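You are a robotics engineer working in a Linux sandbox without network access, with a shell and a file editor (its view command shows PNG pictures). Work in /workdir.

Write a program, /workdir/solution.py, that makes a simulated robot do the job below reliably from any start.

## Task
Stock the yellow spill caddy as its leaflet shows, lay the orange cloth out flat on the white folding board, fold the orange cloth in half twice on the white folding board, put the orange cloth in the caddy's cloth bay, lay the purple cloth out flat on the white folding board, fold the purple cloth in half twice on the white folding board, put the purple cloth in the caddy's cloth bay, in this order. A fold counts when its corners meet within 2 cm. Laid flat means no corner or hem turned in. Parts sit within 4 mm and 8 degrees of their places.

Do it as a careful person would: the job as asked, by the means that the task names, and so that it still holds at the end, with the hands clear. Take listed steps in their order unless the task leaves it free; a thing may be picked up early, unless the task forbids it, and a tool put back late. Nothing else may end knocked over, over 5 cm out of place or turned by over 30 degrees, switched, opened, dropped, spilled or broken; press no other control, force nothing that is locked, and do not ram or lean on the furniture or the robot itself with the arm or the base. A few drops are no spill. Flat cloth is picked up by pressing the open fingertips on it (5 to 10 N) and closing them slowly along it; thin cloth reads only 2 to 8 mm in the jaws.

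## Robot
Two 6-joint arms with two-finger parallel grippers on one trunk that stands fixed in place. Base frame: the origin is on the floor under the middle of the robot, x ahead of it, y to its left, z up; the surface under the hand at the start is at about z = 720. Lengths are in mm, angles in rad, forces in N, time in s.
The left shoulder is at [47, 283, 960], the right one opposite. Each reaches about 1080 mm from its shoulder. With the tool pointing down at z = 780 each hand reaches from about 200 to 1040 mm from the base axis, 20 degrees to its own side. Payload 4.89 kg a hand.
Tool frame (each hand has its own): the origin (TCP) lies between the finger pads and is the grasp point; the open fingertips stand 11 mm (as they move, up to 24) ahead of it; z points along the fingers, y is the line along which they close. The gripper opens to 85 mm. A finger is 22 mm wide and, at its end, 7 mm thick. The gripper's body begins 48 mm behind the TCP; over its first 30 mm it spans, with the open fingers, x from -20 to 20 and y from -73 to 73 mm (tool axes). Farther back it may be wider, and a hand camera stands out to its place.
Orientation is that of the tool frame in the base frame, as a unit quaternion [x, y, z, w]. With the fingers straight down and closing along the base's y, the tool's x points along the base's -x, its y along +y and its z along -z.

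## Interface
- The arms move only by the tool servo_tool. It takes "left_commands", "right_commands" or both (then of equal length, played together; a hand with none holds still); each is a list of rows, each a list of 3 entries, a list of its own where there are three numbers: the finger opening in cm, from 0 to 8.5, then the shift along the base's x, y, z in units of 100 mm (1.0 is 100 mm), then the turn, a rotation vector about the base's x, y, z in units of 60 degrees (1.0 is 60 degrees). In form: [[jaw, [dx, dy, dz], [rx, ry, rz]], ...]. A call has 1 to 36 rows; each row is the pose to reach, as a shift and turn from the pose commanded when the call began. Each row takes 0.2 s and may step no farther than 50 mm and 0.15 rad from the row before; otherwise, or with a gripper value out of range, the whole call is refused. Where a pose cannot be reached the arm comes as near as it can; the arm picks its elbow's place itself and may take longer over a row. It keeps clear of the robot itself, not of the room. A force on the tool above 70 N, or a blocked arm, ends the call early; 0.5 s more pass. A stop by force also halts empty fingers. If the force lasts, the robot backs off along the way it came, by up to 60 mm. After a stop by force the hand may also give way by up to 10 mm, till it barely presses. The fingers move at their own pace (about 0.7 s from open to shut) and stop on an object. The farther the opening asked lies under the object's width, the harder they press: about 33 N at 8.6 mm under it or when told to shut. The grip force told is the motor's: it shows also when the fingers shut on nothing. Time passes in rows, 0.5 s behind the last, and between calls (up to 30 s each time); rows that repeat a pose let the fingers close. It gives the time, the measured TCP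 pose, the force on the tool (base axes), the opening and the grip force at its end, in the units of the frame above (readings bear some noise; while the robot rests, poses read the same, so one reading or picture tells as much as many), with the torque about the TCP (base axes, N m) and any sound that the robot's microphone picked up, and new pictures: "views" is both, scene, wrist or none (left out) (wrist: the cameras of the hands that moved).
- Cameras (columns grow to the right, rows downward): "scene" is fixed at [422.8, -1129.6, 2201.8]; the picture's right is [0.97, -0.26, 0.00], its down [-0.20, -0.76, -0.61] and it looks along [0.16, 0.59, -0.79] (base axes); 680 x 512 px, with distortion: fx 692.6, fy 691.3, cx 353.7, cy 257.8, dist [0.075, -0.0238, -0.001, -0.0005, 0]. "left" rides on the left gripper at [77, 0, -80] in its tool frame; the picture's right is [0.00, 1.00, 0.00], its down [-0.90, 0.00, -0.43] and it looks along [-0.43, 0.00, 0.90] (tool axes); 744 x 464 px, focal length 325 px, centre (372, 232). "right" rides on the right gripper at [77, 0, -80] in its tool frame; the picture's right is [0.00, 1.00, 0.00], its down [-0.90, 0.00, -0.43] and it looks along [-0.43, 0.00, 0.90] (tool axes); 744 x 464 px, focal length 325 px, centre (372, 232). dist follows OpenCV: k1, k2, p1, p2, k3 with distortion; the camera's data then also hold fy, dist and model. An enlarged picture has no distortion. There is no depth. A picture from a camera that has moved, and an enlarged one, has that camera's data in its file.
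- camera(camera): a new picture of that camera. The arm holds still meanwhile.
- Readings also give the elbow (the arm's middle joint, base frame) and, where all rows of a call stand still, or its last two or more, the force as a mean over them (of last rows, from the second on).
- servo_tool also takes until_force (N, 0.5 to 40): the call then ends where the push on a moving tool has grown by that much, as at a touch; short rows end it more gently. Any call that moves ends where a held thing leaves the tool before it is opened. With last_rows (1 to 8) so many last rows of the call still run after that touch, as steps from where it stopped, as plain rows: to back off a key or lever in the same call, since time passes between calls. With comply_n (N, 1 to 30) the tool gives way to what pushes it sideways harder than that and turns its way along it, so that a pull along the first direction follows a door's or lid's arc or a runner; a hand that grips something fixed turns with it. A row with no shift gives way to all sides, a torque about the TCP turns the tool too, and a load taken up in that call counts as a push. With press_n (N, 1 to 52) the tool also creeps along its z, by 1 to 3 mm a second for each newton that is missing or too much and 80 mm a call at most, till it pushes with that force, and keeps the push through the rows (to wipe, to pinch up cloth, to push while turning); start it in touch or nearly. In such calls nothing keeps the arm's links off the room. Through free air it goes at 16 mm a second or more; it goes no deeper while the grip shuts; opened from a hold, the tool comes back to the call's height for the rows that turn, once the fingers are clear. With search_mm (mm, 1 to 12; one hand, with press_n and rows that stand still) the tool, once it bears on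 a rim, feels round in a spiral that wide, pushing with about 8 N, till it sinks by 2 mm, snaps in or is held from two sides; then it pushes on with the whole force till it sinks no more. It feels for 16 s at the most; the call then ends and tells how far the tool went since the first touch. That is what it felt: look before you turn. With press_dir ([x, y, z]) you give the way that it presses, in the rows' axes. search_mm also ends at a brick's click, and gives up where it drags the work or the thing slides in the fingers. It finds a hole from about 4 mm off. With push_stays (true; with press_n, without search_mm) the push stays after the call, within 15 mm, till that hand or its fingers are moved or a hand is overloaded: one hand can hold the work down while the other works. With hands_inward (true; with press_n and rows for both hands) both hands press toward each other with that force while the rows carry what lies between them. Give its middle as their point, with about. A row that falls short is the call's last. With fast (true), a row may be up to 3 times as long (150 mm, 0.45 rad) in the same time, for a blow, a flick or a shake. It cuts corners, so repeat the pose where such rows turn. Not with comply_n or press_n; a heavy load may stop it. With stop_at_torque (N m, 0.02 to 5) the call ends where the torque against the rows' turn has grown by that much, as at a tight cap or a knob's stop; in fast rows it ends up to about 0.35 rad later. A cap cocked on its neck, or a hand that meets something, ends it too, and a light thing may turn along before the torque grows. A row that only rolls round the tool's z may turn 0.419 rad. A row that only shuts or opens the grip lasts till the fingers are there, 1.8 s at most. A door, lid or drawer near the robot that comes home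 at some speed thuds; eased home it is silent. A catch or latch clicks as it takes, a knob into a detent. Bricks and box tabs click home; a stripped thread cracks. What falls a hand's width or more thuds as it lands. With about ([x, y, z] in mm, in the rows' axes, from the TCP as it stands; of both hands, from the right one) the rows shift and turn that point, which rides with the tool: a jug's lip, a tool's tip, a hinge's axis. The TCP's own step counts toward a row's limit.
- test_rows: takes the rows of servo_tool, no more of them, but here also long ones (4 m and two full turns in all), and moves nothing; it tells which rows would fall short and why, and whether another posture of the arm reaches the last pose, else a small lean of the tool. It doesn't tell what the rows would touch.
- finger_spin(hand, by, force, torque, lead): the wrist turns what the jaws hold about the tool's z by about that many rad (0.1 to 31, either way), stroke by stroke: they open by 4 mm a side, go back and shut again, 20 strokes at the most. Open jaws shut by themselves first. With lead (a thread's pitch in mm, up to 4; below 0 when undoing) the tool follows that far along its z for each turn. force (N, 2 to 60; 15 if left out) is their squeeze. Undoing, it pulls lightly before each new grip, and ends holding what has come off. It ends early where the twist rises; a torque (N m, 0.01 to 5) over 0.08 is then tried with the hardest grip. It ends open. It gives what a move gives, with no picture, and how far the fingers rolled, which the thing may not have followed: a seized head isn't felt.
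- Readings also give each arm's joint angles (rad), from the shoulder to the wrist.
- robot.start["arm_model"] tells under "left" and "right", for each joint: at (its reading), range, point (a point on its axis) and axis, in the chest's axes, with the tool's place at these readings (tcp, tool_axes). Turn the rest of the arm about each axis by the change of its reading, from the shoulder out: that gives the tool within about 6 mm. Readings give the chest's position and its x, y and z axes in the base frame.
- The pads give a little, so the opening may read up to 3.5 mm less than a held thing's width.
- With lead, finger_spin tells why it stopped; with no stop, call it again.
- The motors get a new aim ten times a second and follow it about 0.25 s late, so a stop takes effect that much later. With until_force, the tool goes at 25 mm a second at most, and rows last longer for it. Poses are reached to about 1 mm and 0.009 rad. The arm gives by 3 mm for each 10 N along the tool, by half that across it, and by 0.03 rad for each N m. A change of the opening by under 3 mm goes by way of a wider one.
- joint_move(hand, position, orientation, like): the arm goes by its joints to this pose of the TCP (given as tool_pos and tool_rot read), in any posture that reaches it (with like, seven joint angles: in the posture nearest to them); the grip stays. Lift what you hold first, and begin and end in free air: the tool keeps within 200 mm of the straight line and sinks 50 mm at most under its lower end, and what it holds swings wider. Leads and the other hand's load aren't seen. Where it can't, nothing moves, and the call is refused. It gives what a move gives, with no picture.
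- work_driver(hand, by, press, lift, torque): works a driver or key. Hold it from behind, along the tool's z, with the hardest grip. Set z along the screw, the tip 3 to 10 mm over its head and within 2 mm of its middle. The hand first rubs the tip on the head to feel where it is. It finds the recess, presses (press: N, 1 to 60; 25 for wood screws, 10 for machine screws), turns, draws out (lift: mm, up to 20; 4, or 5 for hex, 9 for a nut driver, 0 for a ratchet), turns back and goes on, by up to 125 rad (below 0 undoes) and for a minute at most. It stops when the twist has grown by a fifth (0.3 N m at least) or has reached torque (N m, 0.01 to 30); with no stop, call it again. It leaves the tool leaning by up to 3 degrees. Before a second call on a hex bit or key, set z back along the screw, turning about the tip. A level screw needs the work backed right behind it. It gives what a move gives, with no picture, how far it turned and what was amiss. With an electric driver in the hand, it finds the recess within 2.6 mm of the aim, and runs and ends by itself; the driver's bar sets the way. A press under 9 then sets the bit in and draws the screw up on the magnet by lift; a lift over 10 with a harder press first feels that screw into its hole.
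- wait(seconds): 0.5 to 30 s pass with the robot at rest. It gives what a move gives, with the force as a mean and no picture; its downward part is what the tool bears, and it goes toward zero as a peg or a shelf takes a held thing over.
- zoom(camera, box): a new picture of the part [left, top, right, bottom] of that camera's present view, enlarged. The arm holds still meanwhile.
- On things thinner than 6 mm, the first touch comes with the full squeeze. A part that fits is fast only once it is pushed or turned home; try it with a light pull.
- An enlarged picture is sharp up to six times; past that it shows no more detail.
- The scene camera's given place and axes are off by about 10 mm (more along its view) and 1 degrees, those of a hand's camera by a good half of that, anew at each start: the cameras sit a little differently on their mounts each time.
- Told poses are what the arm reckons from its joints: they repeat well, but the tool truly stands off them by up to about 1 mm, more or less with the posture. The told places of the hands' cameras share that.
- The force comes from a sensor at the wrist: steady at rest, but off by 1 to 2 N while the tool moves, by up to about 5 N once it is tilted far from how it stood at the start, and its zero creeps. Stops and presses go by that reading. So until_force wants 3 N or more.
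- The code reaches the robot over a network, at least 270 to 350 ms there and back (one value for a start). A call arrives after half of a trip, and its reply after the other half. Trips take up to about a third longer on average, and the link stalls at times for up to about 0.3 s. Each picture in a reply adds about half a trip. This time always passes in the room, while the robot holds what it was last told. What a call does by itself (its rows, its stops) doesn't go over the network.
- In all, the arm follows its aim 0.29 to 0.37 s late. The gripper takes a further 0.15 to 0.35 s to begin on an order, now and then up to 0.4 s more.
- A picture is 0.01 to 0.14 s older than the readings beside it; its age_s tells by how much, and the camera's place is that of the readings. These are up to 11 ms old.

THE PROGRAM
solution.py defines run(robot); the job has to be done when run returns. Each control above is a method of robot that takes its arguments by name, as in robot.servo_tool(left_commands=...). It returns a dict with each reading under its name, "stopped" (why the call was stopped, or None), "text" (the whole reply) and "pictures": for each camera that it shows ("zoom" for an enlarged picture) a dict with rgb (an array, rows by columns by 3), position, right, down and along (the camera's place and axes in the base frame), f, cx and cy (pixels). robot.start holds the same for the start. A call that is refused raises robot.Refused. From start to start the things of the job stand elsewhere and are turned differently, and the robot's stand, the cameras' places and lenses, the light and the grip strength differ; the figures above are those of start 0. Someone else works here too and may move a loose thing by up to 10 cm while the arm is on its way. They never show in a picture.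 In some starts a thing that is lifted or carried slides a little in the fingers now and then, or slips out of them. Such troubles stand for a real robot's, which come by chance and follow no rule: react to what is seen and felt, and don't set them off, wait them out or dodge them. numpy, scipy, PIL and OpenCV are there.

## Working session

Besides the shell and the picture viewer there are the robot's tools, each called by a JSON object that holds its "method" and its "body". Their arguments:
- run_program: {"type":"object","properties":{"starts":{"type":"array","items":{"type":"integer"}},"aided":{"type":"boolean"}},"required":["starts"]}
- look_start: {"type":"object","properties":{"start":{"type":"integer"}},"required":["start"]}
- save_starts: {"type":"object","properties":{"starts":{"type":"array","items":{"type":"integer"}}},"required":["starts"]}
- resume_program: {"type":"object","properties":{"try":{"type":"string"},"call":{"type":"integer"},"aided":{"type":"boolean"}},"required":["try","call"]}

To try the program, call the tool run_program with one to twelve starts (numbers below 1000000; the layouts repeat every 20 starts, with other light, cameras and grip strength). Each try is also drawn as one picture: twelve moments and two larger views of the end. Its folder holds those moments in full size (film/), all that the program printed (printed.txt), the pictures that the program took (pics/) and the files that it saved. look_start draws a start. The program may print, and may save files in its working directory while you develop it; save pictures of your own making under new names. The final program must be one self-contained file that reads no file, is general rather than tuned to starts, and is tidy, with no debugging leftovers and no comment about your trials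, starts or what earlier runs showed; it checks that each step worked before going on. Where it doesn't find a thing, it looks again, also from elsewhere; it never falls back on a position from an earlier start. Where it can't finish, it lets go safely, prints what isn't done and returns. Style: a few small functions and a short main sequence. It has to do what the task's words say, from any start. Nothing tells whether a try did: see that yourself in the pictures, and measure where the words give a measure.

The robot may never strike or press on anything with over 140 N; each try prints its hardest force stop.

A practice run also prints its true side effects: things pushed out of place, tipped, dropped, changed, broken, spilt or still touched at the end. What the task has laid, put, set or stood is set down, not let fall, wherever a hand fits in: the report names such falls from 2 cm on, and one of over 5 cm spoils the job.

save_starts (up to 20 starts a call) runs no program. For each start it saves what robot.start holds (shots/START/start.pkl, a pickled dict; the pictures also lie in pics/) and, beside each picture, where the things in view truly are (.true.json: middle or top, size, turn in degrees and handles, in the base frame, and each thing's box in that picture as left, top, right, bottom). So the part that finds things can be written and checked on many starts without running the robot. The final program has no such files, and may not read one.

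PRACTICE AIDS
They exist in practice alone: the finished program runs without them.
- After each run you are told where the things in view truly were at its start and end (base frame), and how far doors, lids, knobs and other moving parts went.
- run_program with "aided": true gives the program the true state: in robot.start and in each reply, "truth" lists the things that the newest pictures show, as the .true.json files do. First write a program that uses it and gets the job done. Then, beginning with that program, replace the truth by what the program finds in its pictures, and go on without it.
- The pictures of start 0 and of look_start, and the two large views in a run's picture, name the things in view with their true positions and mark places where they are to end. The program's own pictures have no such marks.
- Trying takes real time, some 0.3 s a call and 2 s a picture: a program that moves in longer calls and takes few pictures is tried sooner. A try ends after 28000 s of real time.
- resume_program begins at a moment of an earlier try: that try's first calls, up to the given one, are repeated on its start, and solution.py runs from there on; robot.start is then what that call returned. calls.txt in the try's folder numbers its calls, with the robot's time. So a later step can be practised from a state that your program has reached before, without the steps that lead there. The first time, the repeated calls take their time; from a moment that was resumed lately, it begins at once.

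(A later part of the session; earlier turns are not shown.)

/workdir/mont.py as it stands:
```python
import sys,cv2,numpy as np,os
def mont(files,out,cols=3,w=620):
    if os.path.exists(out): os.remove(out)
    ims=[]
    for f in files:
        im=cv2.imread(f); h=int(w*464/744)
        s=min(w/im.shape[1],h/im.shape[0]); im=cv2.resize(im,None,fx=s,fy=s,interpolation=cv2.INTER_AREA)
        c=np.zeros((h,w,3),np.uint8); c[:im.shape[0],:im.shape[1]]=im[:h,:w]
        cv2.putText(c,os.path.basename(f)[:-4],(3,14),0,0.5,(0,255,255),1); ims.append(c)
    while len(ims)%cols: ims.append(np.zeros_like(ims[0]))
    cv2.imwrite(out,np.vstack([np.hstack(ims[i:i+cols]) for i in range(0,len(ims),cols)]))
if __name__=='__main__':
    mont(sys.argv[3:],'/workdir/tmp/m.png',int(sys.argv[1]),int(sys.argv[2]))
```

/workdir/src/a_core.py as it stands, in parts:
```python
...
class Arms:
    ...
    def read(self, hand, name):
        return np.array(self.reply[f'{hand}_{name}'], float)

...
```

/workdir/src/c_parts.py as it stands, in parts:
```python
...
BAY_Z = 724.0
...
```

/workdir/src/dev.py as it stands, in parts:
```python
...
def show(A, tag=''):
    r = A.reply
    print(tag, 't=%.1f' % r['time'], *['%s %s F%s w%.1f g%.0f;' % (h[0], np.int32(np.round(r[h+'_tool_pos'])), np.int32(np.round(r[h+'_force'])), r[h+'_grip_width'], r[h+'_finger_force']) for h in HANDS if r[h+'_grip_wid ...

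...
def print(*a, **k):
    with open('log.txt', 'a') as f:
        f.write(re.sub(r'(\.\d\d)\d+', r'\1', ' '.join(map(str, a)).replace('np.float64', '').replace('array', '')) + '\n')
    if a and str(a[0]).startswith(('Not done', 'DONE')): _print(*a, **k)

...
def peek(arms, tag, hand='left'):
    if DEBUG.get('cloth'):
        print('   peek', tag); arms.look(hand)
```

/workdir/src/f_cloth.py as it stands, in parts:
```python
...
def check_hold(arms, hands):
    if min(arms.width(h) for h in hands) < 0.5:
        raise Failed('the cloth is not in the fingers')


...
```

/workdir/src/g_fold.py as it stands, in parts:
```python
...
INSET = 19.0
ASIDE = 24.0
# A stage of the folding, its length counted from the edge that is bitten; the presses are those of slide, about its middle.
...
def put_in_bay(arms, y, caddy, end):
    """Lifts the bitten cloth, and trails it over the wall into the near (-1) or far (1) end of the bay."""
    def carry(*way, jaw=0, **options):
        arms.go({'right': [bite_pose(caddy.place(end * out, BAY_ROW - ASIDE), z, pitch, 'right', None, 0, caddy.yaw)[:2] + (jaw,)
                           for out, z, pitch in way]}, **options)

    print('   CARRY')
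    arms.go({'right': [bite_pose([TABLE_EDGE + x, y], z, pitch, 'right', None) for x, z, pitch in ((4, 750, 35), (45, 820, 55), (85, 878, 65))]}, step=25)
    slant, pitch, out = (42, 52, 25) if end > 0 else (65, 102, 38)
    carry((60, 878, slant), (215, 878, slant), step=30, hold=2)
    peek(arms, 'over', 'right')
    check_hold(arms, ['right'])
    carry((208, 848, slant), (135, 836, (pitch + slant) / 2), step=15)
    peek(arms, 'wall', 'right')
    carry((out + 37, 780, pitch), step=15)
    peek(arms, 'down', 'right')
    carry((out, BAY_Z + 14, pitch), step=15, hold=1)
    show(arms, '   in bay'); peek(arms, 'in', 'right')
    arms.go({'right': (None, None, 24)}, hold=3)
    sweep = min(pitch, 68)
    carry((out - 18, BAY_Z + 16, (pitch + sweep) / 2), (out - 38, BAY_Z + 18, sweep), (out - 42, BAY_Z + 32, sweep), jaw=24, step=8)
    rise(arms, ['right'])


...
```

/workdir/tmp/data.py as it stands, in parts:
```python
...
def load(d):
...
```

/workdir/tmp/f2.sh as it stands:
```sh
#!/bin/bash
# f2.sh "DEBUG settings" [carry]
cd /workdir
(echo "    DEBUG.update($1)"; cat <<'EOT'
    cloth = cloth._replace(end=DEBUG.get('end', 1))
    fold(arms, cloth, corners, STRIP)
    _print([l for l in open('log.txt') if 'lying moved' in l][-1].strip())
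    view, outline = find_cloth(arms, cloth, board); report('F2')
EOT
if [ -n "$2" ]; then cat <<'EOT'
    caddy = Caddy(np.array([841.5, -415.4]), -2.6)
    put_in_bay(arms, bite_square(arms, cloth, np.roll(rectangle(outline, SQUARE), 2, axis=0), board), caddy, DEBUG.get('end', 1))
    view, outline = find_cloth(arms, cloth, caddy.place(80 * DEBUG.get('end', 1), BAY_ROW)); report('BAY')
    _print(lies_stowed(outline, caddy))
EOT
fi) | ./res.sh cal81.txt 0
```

View /workdir/tmp/m.png

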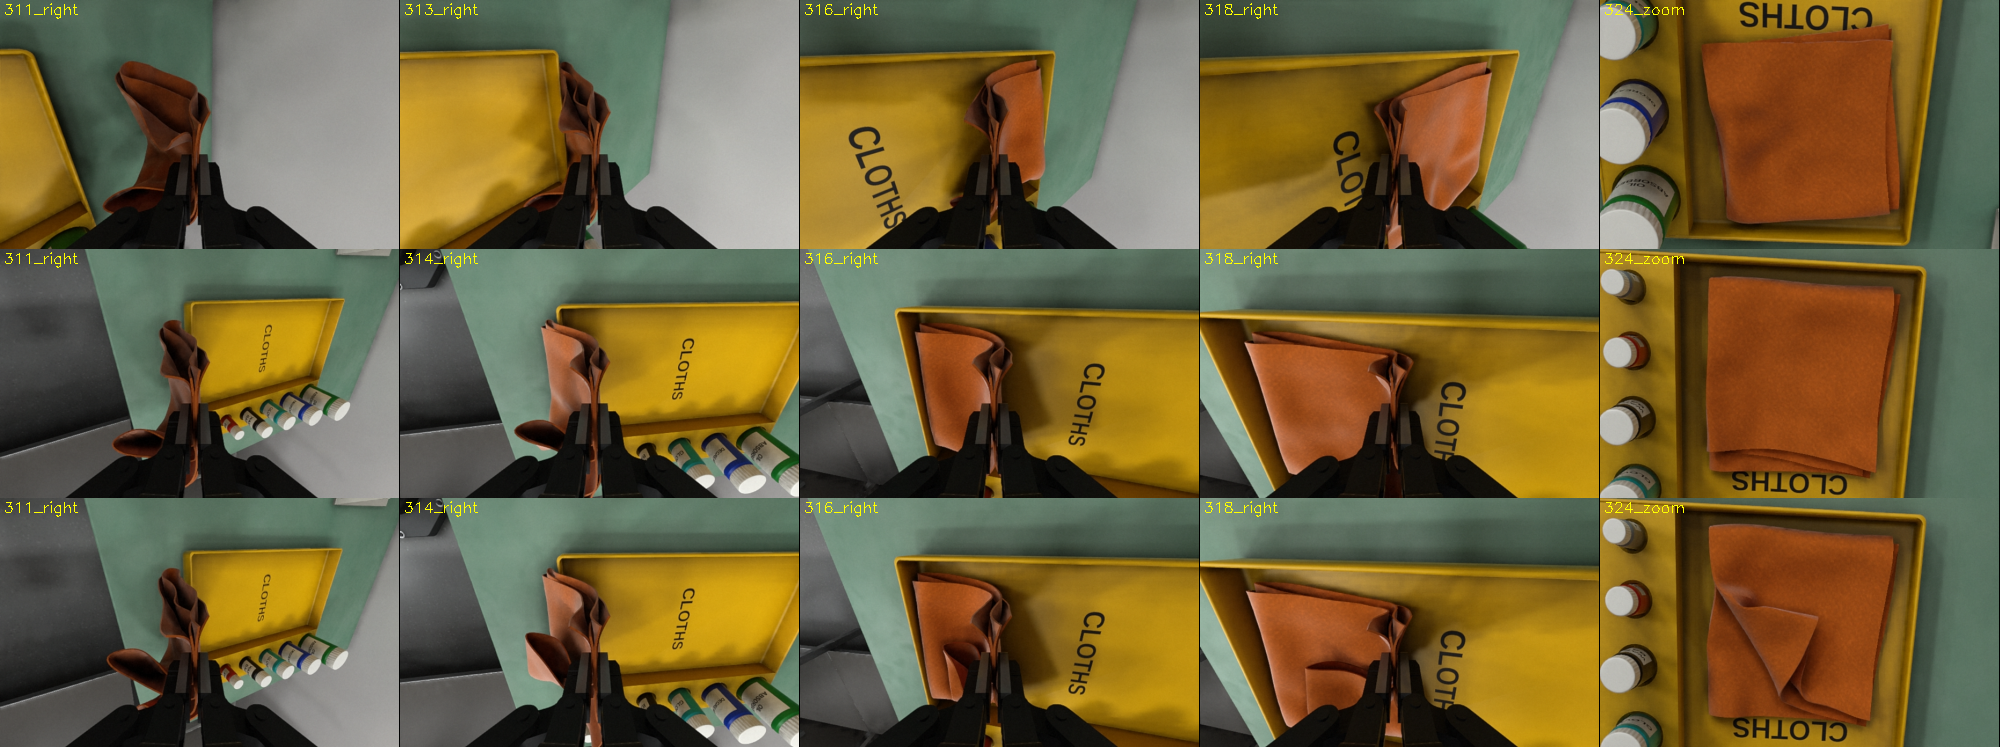

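```bash
cd /workdir && cat tmp/flop.py; cat tmp/pick.py; python3 tmp/flop.py 075 | head -40
```

```text
import sys; sys.path.insert(0,'tmp')
from layers import *
for r in collect(sys.argv[1:]):
    if 'bay' in r:
        print(r['s'],'P' if r['P'] else 'O','edge',round(mx(r['edge'])),' | '.join('%3d %s'%(mx(c),np.round(np.linalg.norm(c-np.median(c,0),axis=1)).astype(int)) for c in r['carry'][:4]),'bay',round(mx(r['bay'])))
"""pick.py RUN 'condition on prev move m, open o, tag' cols width max : montage of zooms with the log's verdicts"""
import sys,glob,os,cv2,numpy as np,re
def entries(d):
    zs=sorted(glob.glob(d+'/pics/*zoom.png'),key=lambda f:int(os.path.basename(f).split('_')[0])); out=[]; m='-'
    L=open(d+'/log.txt').read().split('\n'); k=0; tr=None
    for i,l in enumerate(L):
        s=l.strip()
        if s.startswith('true'): tr=np.array(eval(s[5:s.index(']]')+2]))
        for key in ('SPREAD','TURN','FETCH','DRAG','FOLDED','CARRY','CENTRE','TROUBLE','SQUARE'):
            if s.startswith(key): m=key
        if s.startswith('== ') and k<len(zs):
            out.append(dict(f=zs[k],m=m,o=float(s.split('open')[1].split()[0]),tag=s.split()[1],purple='purple' in s,true=tr,s=d.split('start')[1],line=i,L=L)); k+=1; m='-'
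    return out
if __name__=='__main__':
    run,cond,cols,w,mx=sys.argv[1],sys.argv[2],int(sys.argv[3]),int(sys.argv[4]),int(sys.argv[5]); ims=[]
    for d in sorted(glob.glob(f'/workdir/runs/{run}_start*')):
        for e in entries(d):
            if eval(cond,{},e):
                im=cv2.resize(cv2.imread(e['f']),(w,w*464//744),interpolation=cv2.INTER_AREA)
                if e['purple']: im=cv2.LUT(im,(255*(np.arange(256)/255)**0.6).astype(np.uint8))
                cv2.putText(im,'%s:%s %s %.2f'%(e['s'],os.path.basename(e['f'])[:-9],e['m'][:2],e['o']),(2,12),0,0.45,(0,255,255),1); ims.append(im)
    print(len(ims)); ims=ims[:mx]; ims+=[ims[0]*0]*(-len(ims)%cols)
    cv2.imwrite('/workdir/tmp/m.png',np.vstack([np.hstack(ims[i:i+cols]) for i in range(0,len(ims),cols)]))
81 O edge 20  25 [14  6  5 12] |  33 [20  7  7 15] |  23 [14 11  4 10] |  14 [7 9 2 7] bay 21
81 P edge 15  64 [54  6  7 14] |  20 [17  2  6  4] |  22 [18  2  5  4] |  20 [17  2  5  3] bay 22
82 O edge 16  25 [13  5  7 13] |  21 [ 9  6  6 14] |  18 [10  8  6 10] |  15 [7 8 6 9] bay 20
82 P edge 18  12 [ 3  2  2 10] |  16 [ 5  3  2 13] |  13 [ 5  2  3 10] |  17 [ 8  3  4 10] bay 12
83 O edge 11  49 [31 12 10 19] |  27 [18  5  4 12] |  18 [13  4  3  9] |  19 [12  5  3 11] bay 11
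83 P edge 15  21 [11  9 10 12] |  22 [13  9 10  9] |  25 [16  8 10  8] |  15 [11  4  5  4] bay 21
84 O edge 12  19 [11  2  5  9] |  15 [8 3 4 9] |  15 [8 3 6 9] |  11 [7 3 4 7] bay 13
84 P edge 16  19 [ 3  4  4 17] |  20 [ 2  4  4 19] |  20 [ 2  3  3 19] |  18 [ 3  5  3 16] bay 10
85 O edge 10  62 [38 22 26 25] |  29 [14 11 14 15] |  21 [12  7 10  7] |  11 [5 3 6 6] bay 14
85 P edge 23  40 [12 13 17 27] |  23 [ 8  8 10 17] |  22 [ 9  8 11 16] |  19 [ 8  7 12 13] bay 17
86 O edge 15  50 [27 15 19 24] |  36 [19  9 12 19] |  23 [11  6  9 14] |  14 [ 7  5  4 13] bay 17
86 P edge 18  62 [16 14 17 48] |  20 [ 2  3  4 17] |  18 [ 2  3  6 14] |  17 [ 1  4  3 15] bay 16
87 O edge 18  31 [20  6  8 12] |  32 [19  9 10 16] |  26 [15  9  9 12] |  13 [8 6 4 8] bay 18
88 O edge 16  63 [42  5  5 22] |  42 [23  3  3 20] |  33 [17  3  3 18] |  29 [15  3  3 16] bay 16
88 P edge 16  22 [ 5  4  8 18] |  17 [ 4  5  7 12] |  16 [ 5  5  7 10] |  15 [3 6 8 9] bay 16
89 O edge 16  58 [14 10  9 45] |  44 [27  8  7 20] |  81 [78  7  7  6] |  80 [76  7  8  6] bay 81
90 O edge 20  54 [27  8  2 29] |  36 [15  3  2 25] |  20 [12  7  2 13] |  17 [12  7  4 10] bay 22
91 O edge 21  22 [13 10  7 10] |  19 [13 12  5  7] |  17 [10 12  5  7] |  15 [ 8 12  4  6] bay 23
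91 P edge 14  23 [ 5  3  6 20] |  25 [ 6  5  9 20] |  16 [ 2  2  4 14] |  13 [ 5  3  8 10] bay 12
92 O edge 16  27 [17  5  9 12] |  35 [21  5  8 17] |  24 [15  7  6 12] |  15 [10  6  6  7] bay 18
92 P edge 10  25 [20  4  7  7] |  12 [9 5 4 6] |  12 [9 5 4 6] |  15 [ 8  6  3 10] bay 18
```

```bash
cd /workdir && cat > tmp/carry.py <<'E'
import sys,glob,os,cv2,numpy as np,json
# montage of the carry pictures (over the wall) and the bay zooms
run=sys.argv[1]; which=[int(a) for a in sys.argv[2].split(',')]; ims=[]; w=int(sys.argv[3]) if len(sys.argv)>3 else 300
for d in sorted(glob.glob(f'/workdir/runs/{run}_start*')):
    fs=sorted(glob.glob(d+'/pics/*_right.png'),key=lambda f:int(os.path.basename(f).split('_')[0]))
    js=[json.load(open(f[:-3]+'json')) for f in fs]
    # carry pictures: camera's right axis along the caddy and camera over the caddy, low
    k=[i for i,j in enumerate(js) if j['position'][1]<-200 and j['position'][2]<1010 and j['along'][1]<-0.25 and j['right'][0]>0.3 and int(os.path.basename(fs[i]).split('_')[0])>130 and abs(j['right'][2])>0.05]
    print(d,[os.path.basename(fs[i])[:-10] for i in k])
E
python3 tmp/carry.py 075 0; cat runs/080_start81/pics/311_right.json; cat runs/080_start81/pics/314_right.json
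```

```text
/workdir/runs/075_start81 ['325', '328', '330', '332', '509', '511', '513', '515']
/workdir/runs/075_start82 ['307', '309', '311', '313', '542', '544', '546', '548']
/workdir/runs/075_start83 ['298', '300', '302', '304', '569', '571', '573', '575']
/workdir/runs/075_start84 ['297', '300', '302', '304', '509', '511', '513', '515']
/workdir/runs/075_start85 ['301', '303', '305', '307', '518', '521', '523', '525']
/workdir/runs/075_start86 ['300', '303', '305', '307', '505', '507', '509', '511']
/workdir/runs/075_start87 ['278', '280', '282', '284']
/workdir/runs/075_start88 ['313', '315', '317', '319', '641', '643', '645', '647']
/workdir/runs/075_start89 ['358', '360', '362', '364']
/workdir/runs/075_start90 ['378', '381', '383', '385']
/workdir/runs/075_start91 ['305', '307', '309', '311', '517', '519', '521', '523']
/workdir/runs/075_start92 ['318', '320', '322', '324', '521', '523', '525', '527']
{"position": [588.7, -271.5, 972.6], "right": [0.9063, -0.041, 0.4207], "down": [-0.2218, -0.8934, 0.3906], "along": [0.3598, -0.4474, -0.8188], "f": 324.6, "cx": 372.0, "cy": 232.0, "age_s": 0.045}{"position": [700.1, -276.4, 940.0], "right": [0.9926, -0.0457, 0.1126], "down": [-0.0897, -0.8999, 0.4266], "along": [0.0819, -0.4336, -0.8974], "f": 324.6, "cx": 372.0, "cy": 232.0, "age_s": 0.051}
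```

```bash
cd /workdir && cat > tmp/carry.py <<'E'
import sys,glob,os,cv2,numpy as np,json
# montage of the carry pictures: carry.py RUN index-in-carry width cols
run=sys.argv[1]; which=[int(a) for a in sys.argv[2].split(',')]; ims=[]; w=int(sys.argv[3]); cols=int(sys.argv[4])
for d in sorted(glob.glob(f'/workdir/runs/{run}_start*')):
    fs=sorted(glob.glob(d+'/pics/*_right.png'),key=lambda f:int(os.path.basename(f).split('_')[0]))
    js=[json.load(open(f[:-3]+'json')) for f in fs]
    k=[i for i,j in enumerate(js) if j['position'][1]<-200 and j['position'][2]<1010 and j['along'][1]<-0.25 and j['right'][0]>0.3 and int(os.path.basename(fs[i]).split('_')[0])>130 and abs(j['right'][2])>0.05]
    for n,i in enumerate(k):
        if n%4 in which:
            im=cv2.imread(fs[i])[40:,172:572]
            im=cv2.LUT(im,(255*(np.arange(256)/255)**0.65).astype(np.uint8))
            im=cv2.resize(im,(w,w*im.shape[0]//400),interpolation=cv2.INTER_AREA)
            cv2.putText(im,d.split('start')[1],(2,14),0,0.5,(0,255,255),1); ims.append(im)
ims+=[ims[0]*0]*(-len(ims)%cols)
cv2.imwrite('/workdir/tmp/m.png',np.vstack([np.hstack(ims[i:i+cols]) for i in range(0,len(ims),cols)]))
E
python3 tmp/carry.py 075 0 250 7
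```

```text
(no output)
```

View /workdir/tmp/m.png

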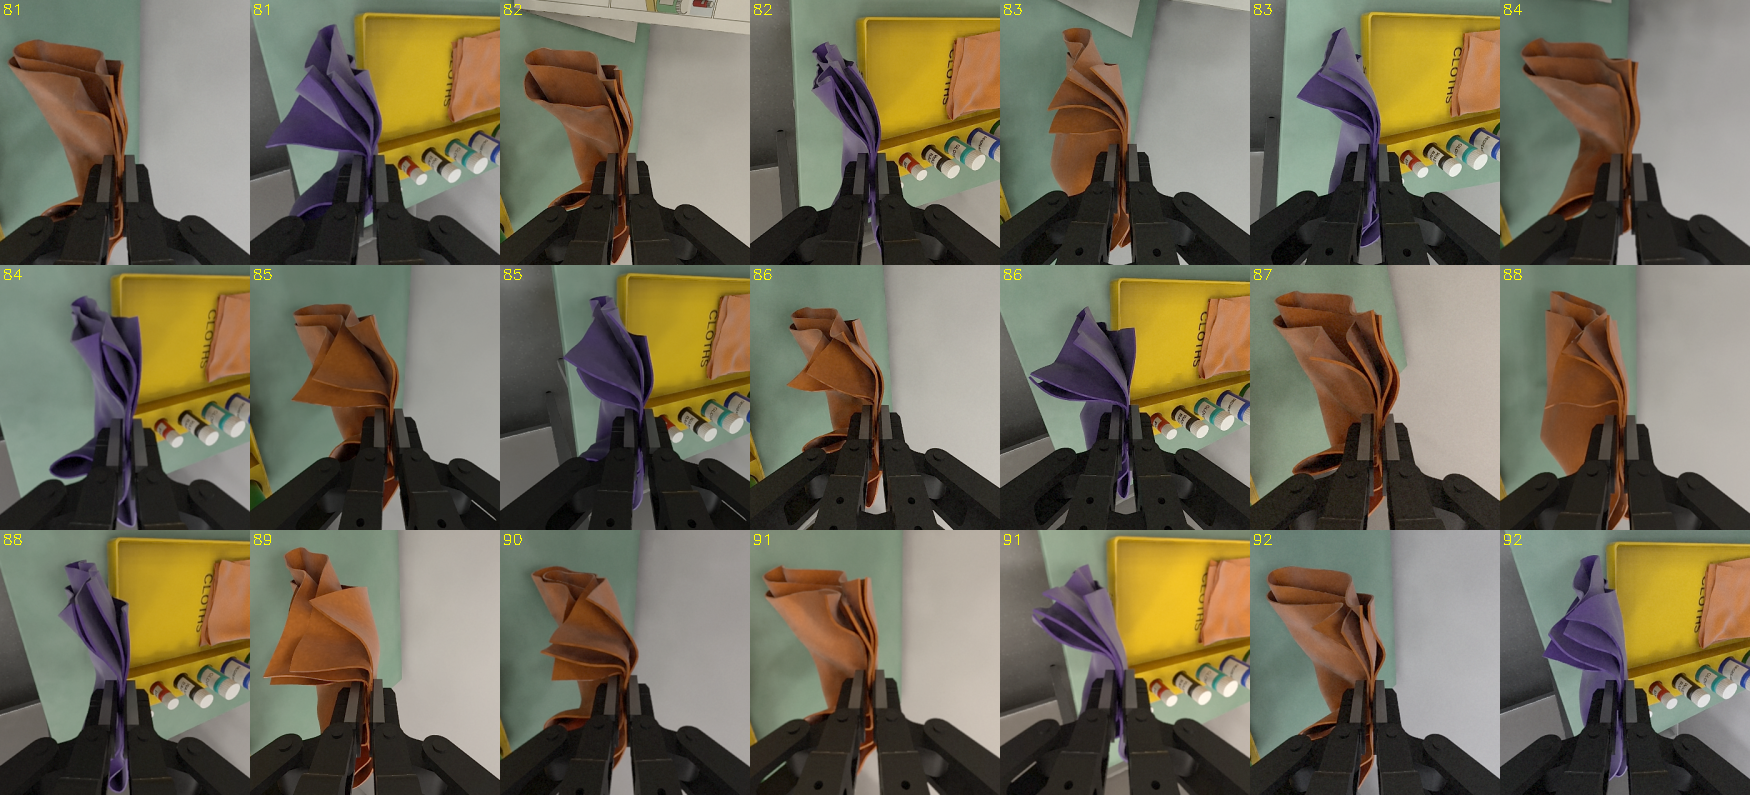

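```bash
cd /workdir && grep -n -A22 "^def put_in_bay" runs/075_start81/solution.py; sed -i 's/^ASIDE = 24.0/ASIDE = 11.0/; s/else (65, 102, 38)/else (82, 102, 38)/' src/g_fold.py && tmp/f2.sh "end=-1" 1
```

```text
1439:def put_in_bay(arms, y, caddy, end):
1440-    """Lifts the bitten cloth, and trails it over the wall into the near (-1) or far (1) end of the bay."""
1441-    def carry(*way, **options):
1442-        arms.go({'right': [bite_pose(caddy.place(end * out, BAY_ROW), z, pitch, 'right', None, 0, caddy.yaw) for out, z, pitch in way]}, **options)
1443-
1444-    print('   CARRY')
1445-    arms.go({'right': [bite_pose([TABLE_EDGE + x, y], z, pitch, 'right', None) for x, z, pitch in ((4, 750, 35), (45, 820, 55), (85, 878, 65))]}, step=25)
1446-    slant = 65 if end < 0 else 42
1447-    carry((60, 878, slant), (215, 878, slant), step=30, hold=2)
1448-    peek(arms, 'over', 'right')
1449-    check_hold(arms, ['right'])
1450-    pitch = 90 - 12 * end
1451-    carry((208, 848, slant), (135, 836, (pitch + slant) / 2), step=15)
1452-    peek(arms, 'wall', 'right')
1453-    carry((66, 780, pitch), step=15)
1454-    peek(arms, 'down', 'right')
1455-    carry((29 - 2 * end, BAY_Z + 14, pitch), step=15, hold=1)
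1456-    show(arms, '   in bay'); peek(arms, 'in', 'right')
1457-    arms.go({'right': (None, None, 24)}, hold=3)
1458-    arms.go({'right': (arms.pos['right'] + at(-12 * end * toward(caddy.yaw), 12), None, None)}, step=8)
1459-    rise(arms, ['right'])
1460-
1461-
```

{"method": "resume_program", "body": {"try": "075_start81", "call": 236, "aided": true}}

```text
start 81: the program ran to its end; ended at 596 s after 42 calls; force stops 0; side effects: none; picture: runs/081_start81/film.png
truly, at the start (base frame, mm): spill caddy middle [842.0, -416.0, 735.0], turned -93.0 degrees; granule shaker middle [929.0, -235.0, 772.0], turned -104.0 degrees; degreaser bottle middle [765.0, -204.0, 767.0], turned -98.0 degrees; glove tube middle [621.0, -204.0, 762.0], turned -89.0 degrees; waste bag tube middle [819.0, -241.0, 762.0], turned -72.0 degrees; test strip tube middle [871.0, -215.0, 755.0], turned -110.0 degrees; bag tie tube middle [671.0, -207.0, 757.0], turned -89.0 degrees; orange cloth middle [704.0, 321.0, 736.0], its own corners [[745.0, 402.0, 721.0], [621.0, 398.0, 721.0], [648.0, 230.0, 724.0], [787.0, 245.0, 747.0]], 34% lying open; white folding board top [785.0, 30.0, 723.0], turned -90.0 degrees; caddy's cloth bay top [844.0, -385.0, 724.0], turned -93.0 degrees; purple cloth middle [919.0, 318.0, 733.0], its own corners [[958.0, 425.0, 732.0], [866.0, 414.0, 721.0], [864.0, 229.0, 721.0], [1009.0, 255.0, 721.0]], 34% lying open
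truly, at the end (base frame, mm): spill caddy middle [842.0, -416.0, 735.0], turned -93.0 degrees; granule shaker middle [969.0, -509.0, 776.0], turned -93.0 degrees; degreaser bottle middle [901.0, -506.0, 771.0], turned -93.0 degrees; glove tube middle [842.0, -503.0, 766.0], turned -90.0 degrees; waste bag tube middle [788.0, -501.0, 766.0], turned -93.0 degrees; test strip tube middle [740.0, -499.0, 759.0], turned -91.0 degrees; bag tie tube middle [697.0, -497.0, 761.0], turned -93.0 degrees; orange cloth middle [764.0, -380.0, 729.0], its own corners [[832.0, -314.0, 735.0], [835.0, -323.0, 729.0], [838.0, -318.0, 726.0], [828.0, -315.0, 725.0]], 27% lying open; white folding board top [785.0, 30.0, 723.0], turned -90.0 degrees; caddy's cloth bay top [844.0, -385.0, 724.0], turned -93.0 degrees; purple cloth middle [919.0, 318.0, 733.0], its own corners [[958.0, 425.0, 732.0], [866.0, 414.0, 721.0], [864.0, 229.0, 721.0], [1009.0, 255.0, 721.0]], 34% lying open
lying moved [-8.6  2.7  3.2 -1.3]
F2 [[845, -68, 724], [846, -59, 727], [847, -63, 730], [836, -65, 732]] max 12.7
BAY [[832, -314, 735], [835, -323, 729], [838, -318, 726], [828, -315, 725]] max 11.5
True
```

```bash
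cd /workdir && r=$(ls runs | tail -1); tail -16 runs/$r/log.txt; python3 mont.py 5 400 $(ls runs/$r/pics/*.png | tail -6 | awk 'NR<=4 || /zoom/')
```

```text
   rectangle? [130.  143.  140.4 138.9] 5.5 0.97
== edge orange open 0.26 top 744.0 [ 5 10 11 12 13 14]
   front [559.  -36.9 688.2 -45.3 699.8  97.2 559.  102. ]
   bitten t=566.5 r [555  41 734] F[-2  4  2] w4.4 g28; 
   CARRY
   peek over
      true [[605, -310, 892], [623, -312, 893], [627, -308, 895], [633, -305, 885]] open 0.08 top 897.0 d [18 22 29  6 15 12]
   peek wall
      true [[697, -308, 853], [710, -316, 853], [714, -312, 854], [719, -310, 843]] open 0.12 top 856.0 d [15 17 24  6 15 12]
   peek down
      true [[760, -310, 798], [773, -318, 796], [778, -315, 797], [781, -313, 784]] open 0.2 top 798.0 d [15 19 25  6 15 13]
   in bay t=583.5 r [ 811 -372  763] F[-1  0  2] w4.4 g28; 
   peek in
      true [[808, -315, 762], [812, -322, 757], [824, -319, 754], [823, -316, 741]] open 0.24 top 762.0 d [ 9 18 26 13 20 13]
      true [[832, -314, 735], [835, -323, 729], [838, -318, 726], [828, -315, 725]] open 0.27 top 750.0 d [11 12 11  7 11 10]
   rectangle? [144.6 132.5 143.9 144.3] 7.9 1.02
```

View /workdir/tmp/m.png

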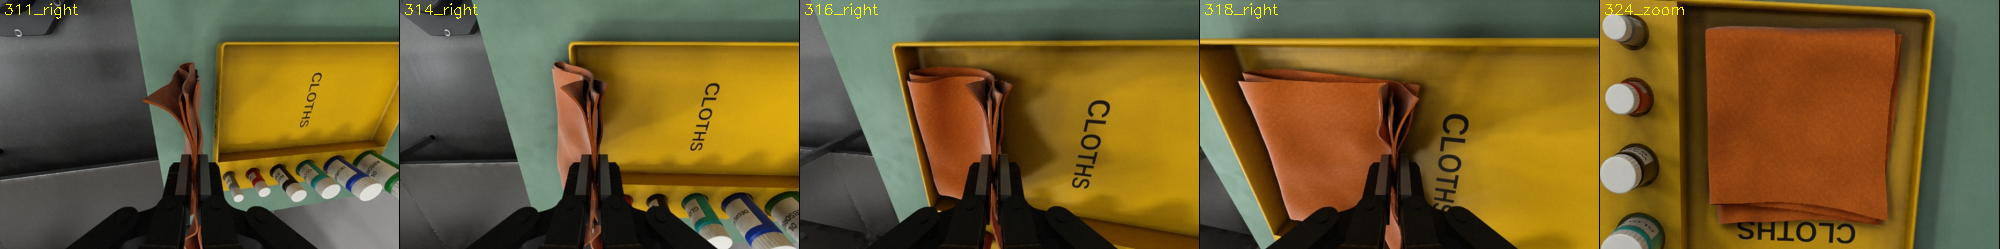

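```bash
cd /workdir && python3 - <<'E'
p='src/g_fold.py'
s=open(p).read()
a=s.index("    slant, pitch, out = (42")
b=s.index("    show(arms, '   in bay')")
s=s[:a]+"""    slant, steep, pitch, out = (42, 80, 55, 25) if end > 0 else (82, 102, 102, 38)
    carry((60, 878, slant), (215, 878, slant), step=30, hold=2)
    peek(arms, 'over', 'right')
    check_hold(arms, ['right'])
    carry((208, 848, slant), (135, 836, (steep + slant) / 2), step=15)
    peek(arms, 'wall', 'right')
    carry((out + 37, 780, steep), step=15)
    peek(arms, 'down', 'right')
    carry((out, BAY_Z + 14, pitch), step=15, hold=1)
"""+s[b:]
open(p,'w').write(s)
E
tmp/f2.sh "end=1" 1
```

```text
(no output)
```

{"method": "resume_program", "body": {"try": "075_start81", "call": 236, "aided": true}}

```text
start 81: the program ran to its end; ended at 596 s after 42 calls; force stops 0; side effects: none; picture: runs/082_start81/film.png
truly, at the start (base frame, mm): spill caddy middle [842.0, -416.0, 735.0], turned -93.0 degrees; granule shaker middle [929.0, -235.0, 772.0], turned -104.0 degrees; degreaser bottle middle [765.0, -204.0, 767.0], turned -98.0 degrees; glove tube middle [621.0, -204.0, 762.0], turned -89.0 degrees; waste bag tube middle [819.0, -241.0, 762.0], turned -72.0 degrees; test strip tube middle [871.0, -215.0, 755.0], turned -110.0 degrees; bag tie tube middle [671.0, -207.0, 757.0], turned -89.0 degrees; orange cloth middle [704.0, 321.0, 736.0], its own corners [[745.0, 402.0, 721.0], [621.0, 398.0, 721.0], [648.0, 230.0, 724.0], [787.0, 245.0, 747.0]], 34% lying open; white folding board top [785.0, 30.0, 723.0], turned -90.0 degrees; caddy's cloth bay top [844.0, -385.0, 724.0], turned -93.0 degrees; purple cloth middle [919.0, 318.0, 733.0], its own corners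 [[958.0, 425.0, 732.0], [866.0, 414.0, 721.0], [864.0, 229.0, 721.0], [1009.0, 255.0, 721.0]], 34% lying open
truly, at the end (base frame, mm): spill caddy middle [842.0, -416.0, 735.0], turned -93.0 degrees; granule shaker middle [969.0, -509.0, 776.0], turned -93.0 degrees; degreaser bottle middle [901.0, -506.0, 771.0], turned -93.0 degrees; glove tube middle [842.0, -503.0, 766.0], turned -90.0 degrees; waste bag tube middle [788.0, -501.0, 766.0], turned -93.0 degrees; test strip tube middle [740.0, -499.0, 759.0], turned -91.0 degrees; bag tie tube middle [697.0, -497.0, 761.0], turned -93.0 degrees; orange cloth middle [914.0, -386.0, 729.0], its own corners [[848.0, -315.0, 725.0], [845.0, -324.0, 730.0], [845.0, -320.0, 733.0], [856.0, -317.0, 735.0]], 27% lying open; white folding board top [785.0, 30.0, 723.0], turned -90.0 degrees; caddy's cloth bay top [844.0, -385.0, 724.0], turned -93.0 degrees; purple cloth middle [919.0, 318.0, 733.0], its own corners [[958.0, 425.0, 732.0], [866.0, 414.0, 721.0], [864.0, 229.0, 721.0], [1009.0, 255.0, 721.0]], 34% lying open
lying moved [-9.   3.   3.7 -1.2]
F2 [[855, -66, 724], [854, -57, 728], [857, -60, 730], [852, -63, 733]] max 9.9
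BAY [[848, -315, 725], [845, -324, 730], [845, -320, 733], [856, -317, 735]] max 14.0
True
```

```bash
cd /workdir && r=$(ls runs | tail -1); tail -16 runs/$r/log.txt; python3 mont.py 5 400 $(ls runs/$r/pics/*.png | tail -6 | awk 'NR<=4 || /zoom/')
```

```text
   rectangle? [134.3 143.1 141.1 140. ] 4.7 0.97
== edge orange open 0.27 top 743.0 [ 4  9 10 10 10 12]
   front [561.2 -36.8 692.4 -40.2 699.4 102.8 561.2 103.1]
   bitten t=566.4 r [555  43 733] F[-2  4  1] w4.4 g28; 
   CARRY
   peek over
      true [[1036, -326, 875], [1041, -334, 883], [1041, -329, 887], [1048, -327, 885]] open 0.12 top 893.0 d [12 13 16  6 10  8]
   peek wall
      true [[949, -328, 835], [961, -331, 846], [963, -326, 849], [970, -323, 845]] open 0.14 top 853.0 d [17 20 24  6 12  9]
   peek down
      true [[891, -318, 790], [900, -326, 796], [903, -322, 800], [909, -320, 793]] open 0.22 top 800.0 d [13 16 18  6 11  9]
   in bay t=583.7 r [ 855 -374  758] F[-1  3  1] w4.0 g28; 
   peek in
      true [[852, -315, 739], [854, -324, 747], [855, -320, 751], [862, -317, 748]] open 0.26 top 755.0 d [12 13 14  6 11  8]
      true [[848, -315, 725], [845, -324, 730], [845, -320, 733], [856, -317, 735]] open 0.27 top 747.0 d [11 10 13  5 14 12]
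   rectangle? [135.1 142.1 143.  140.2] 5.1 1.00
```

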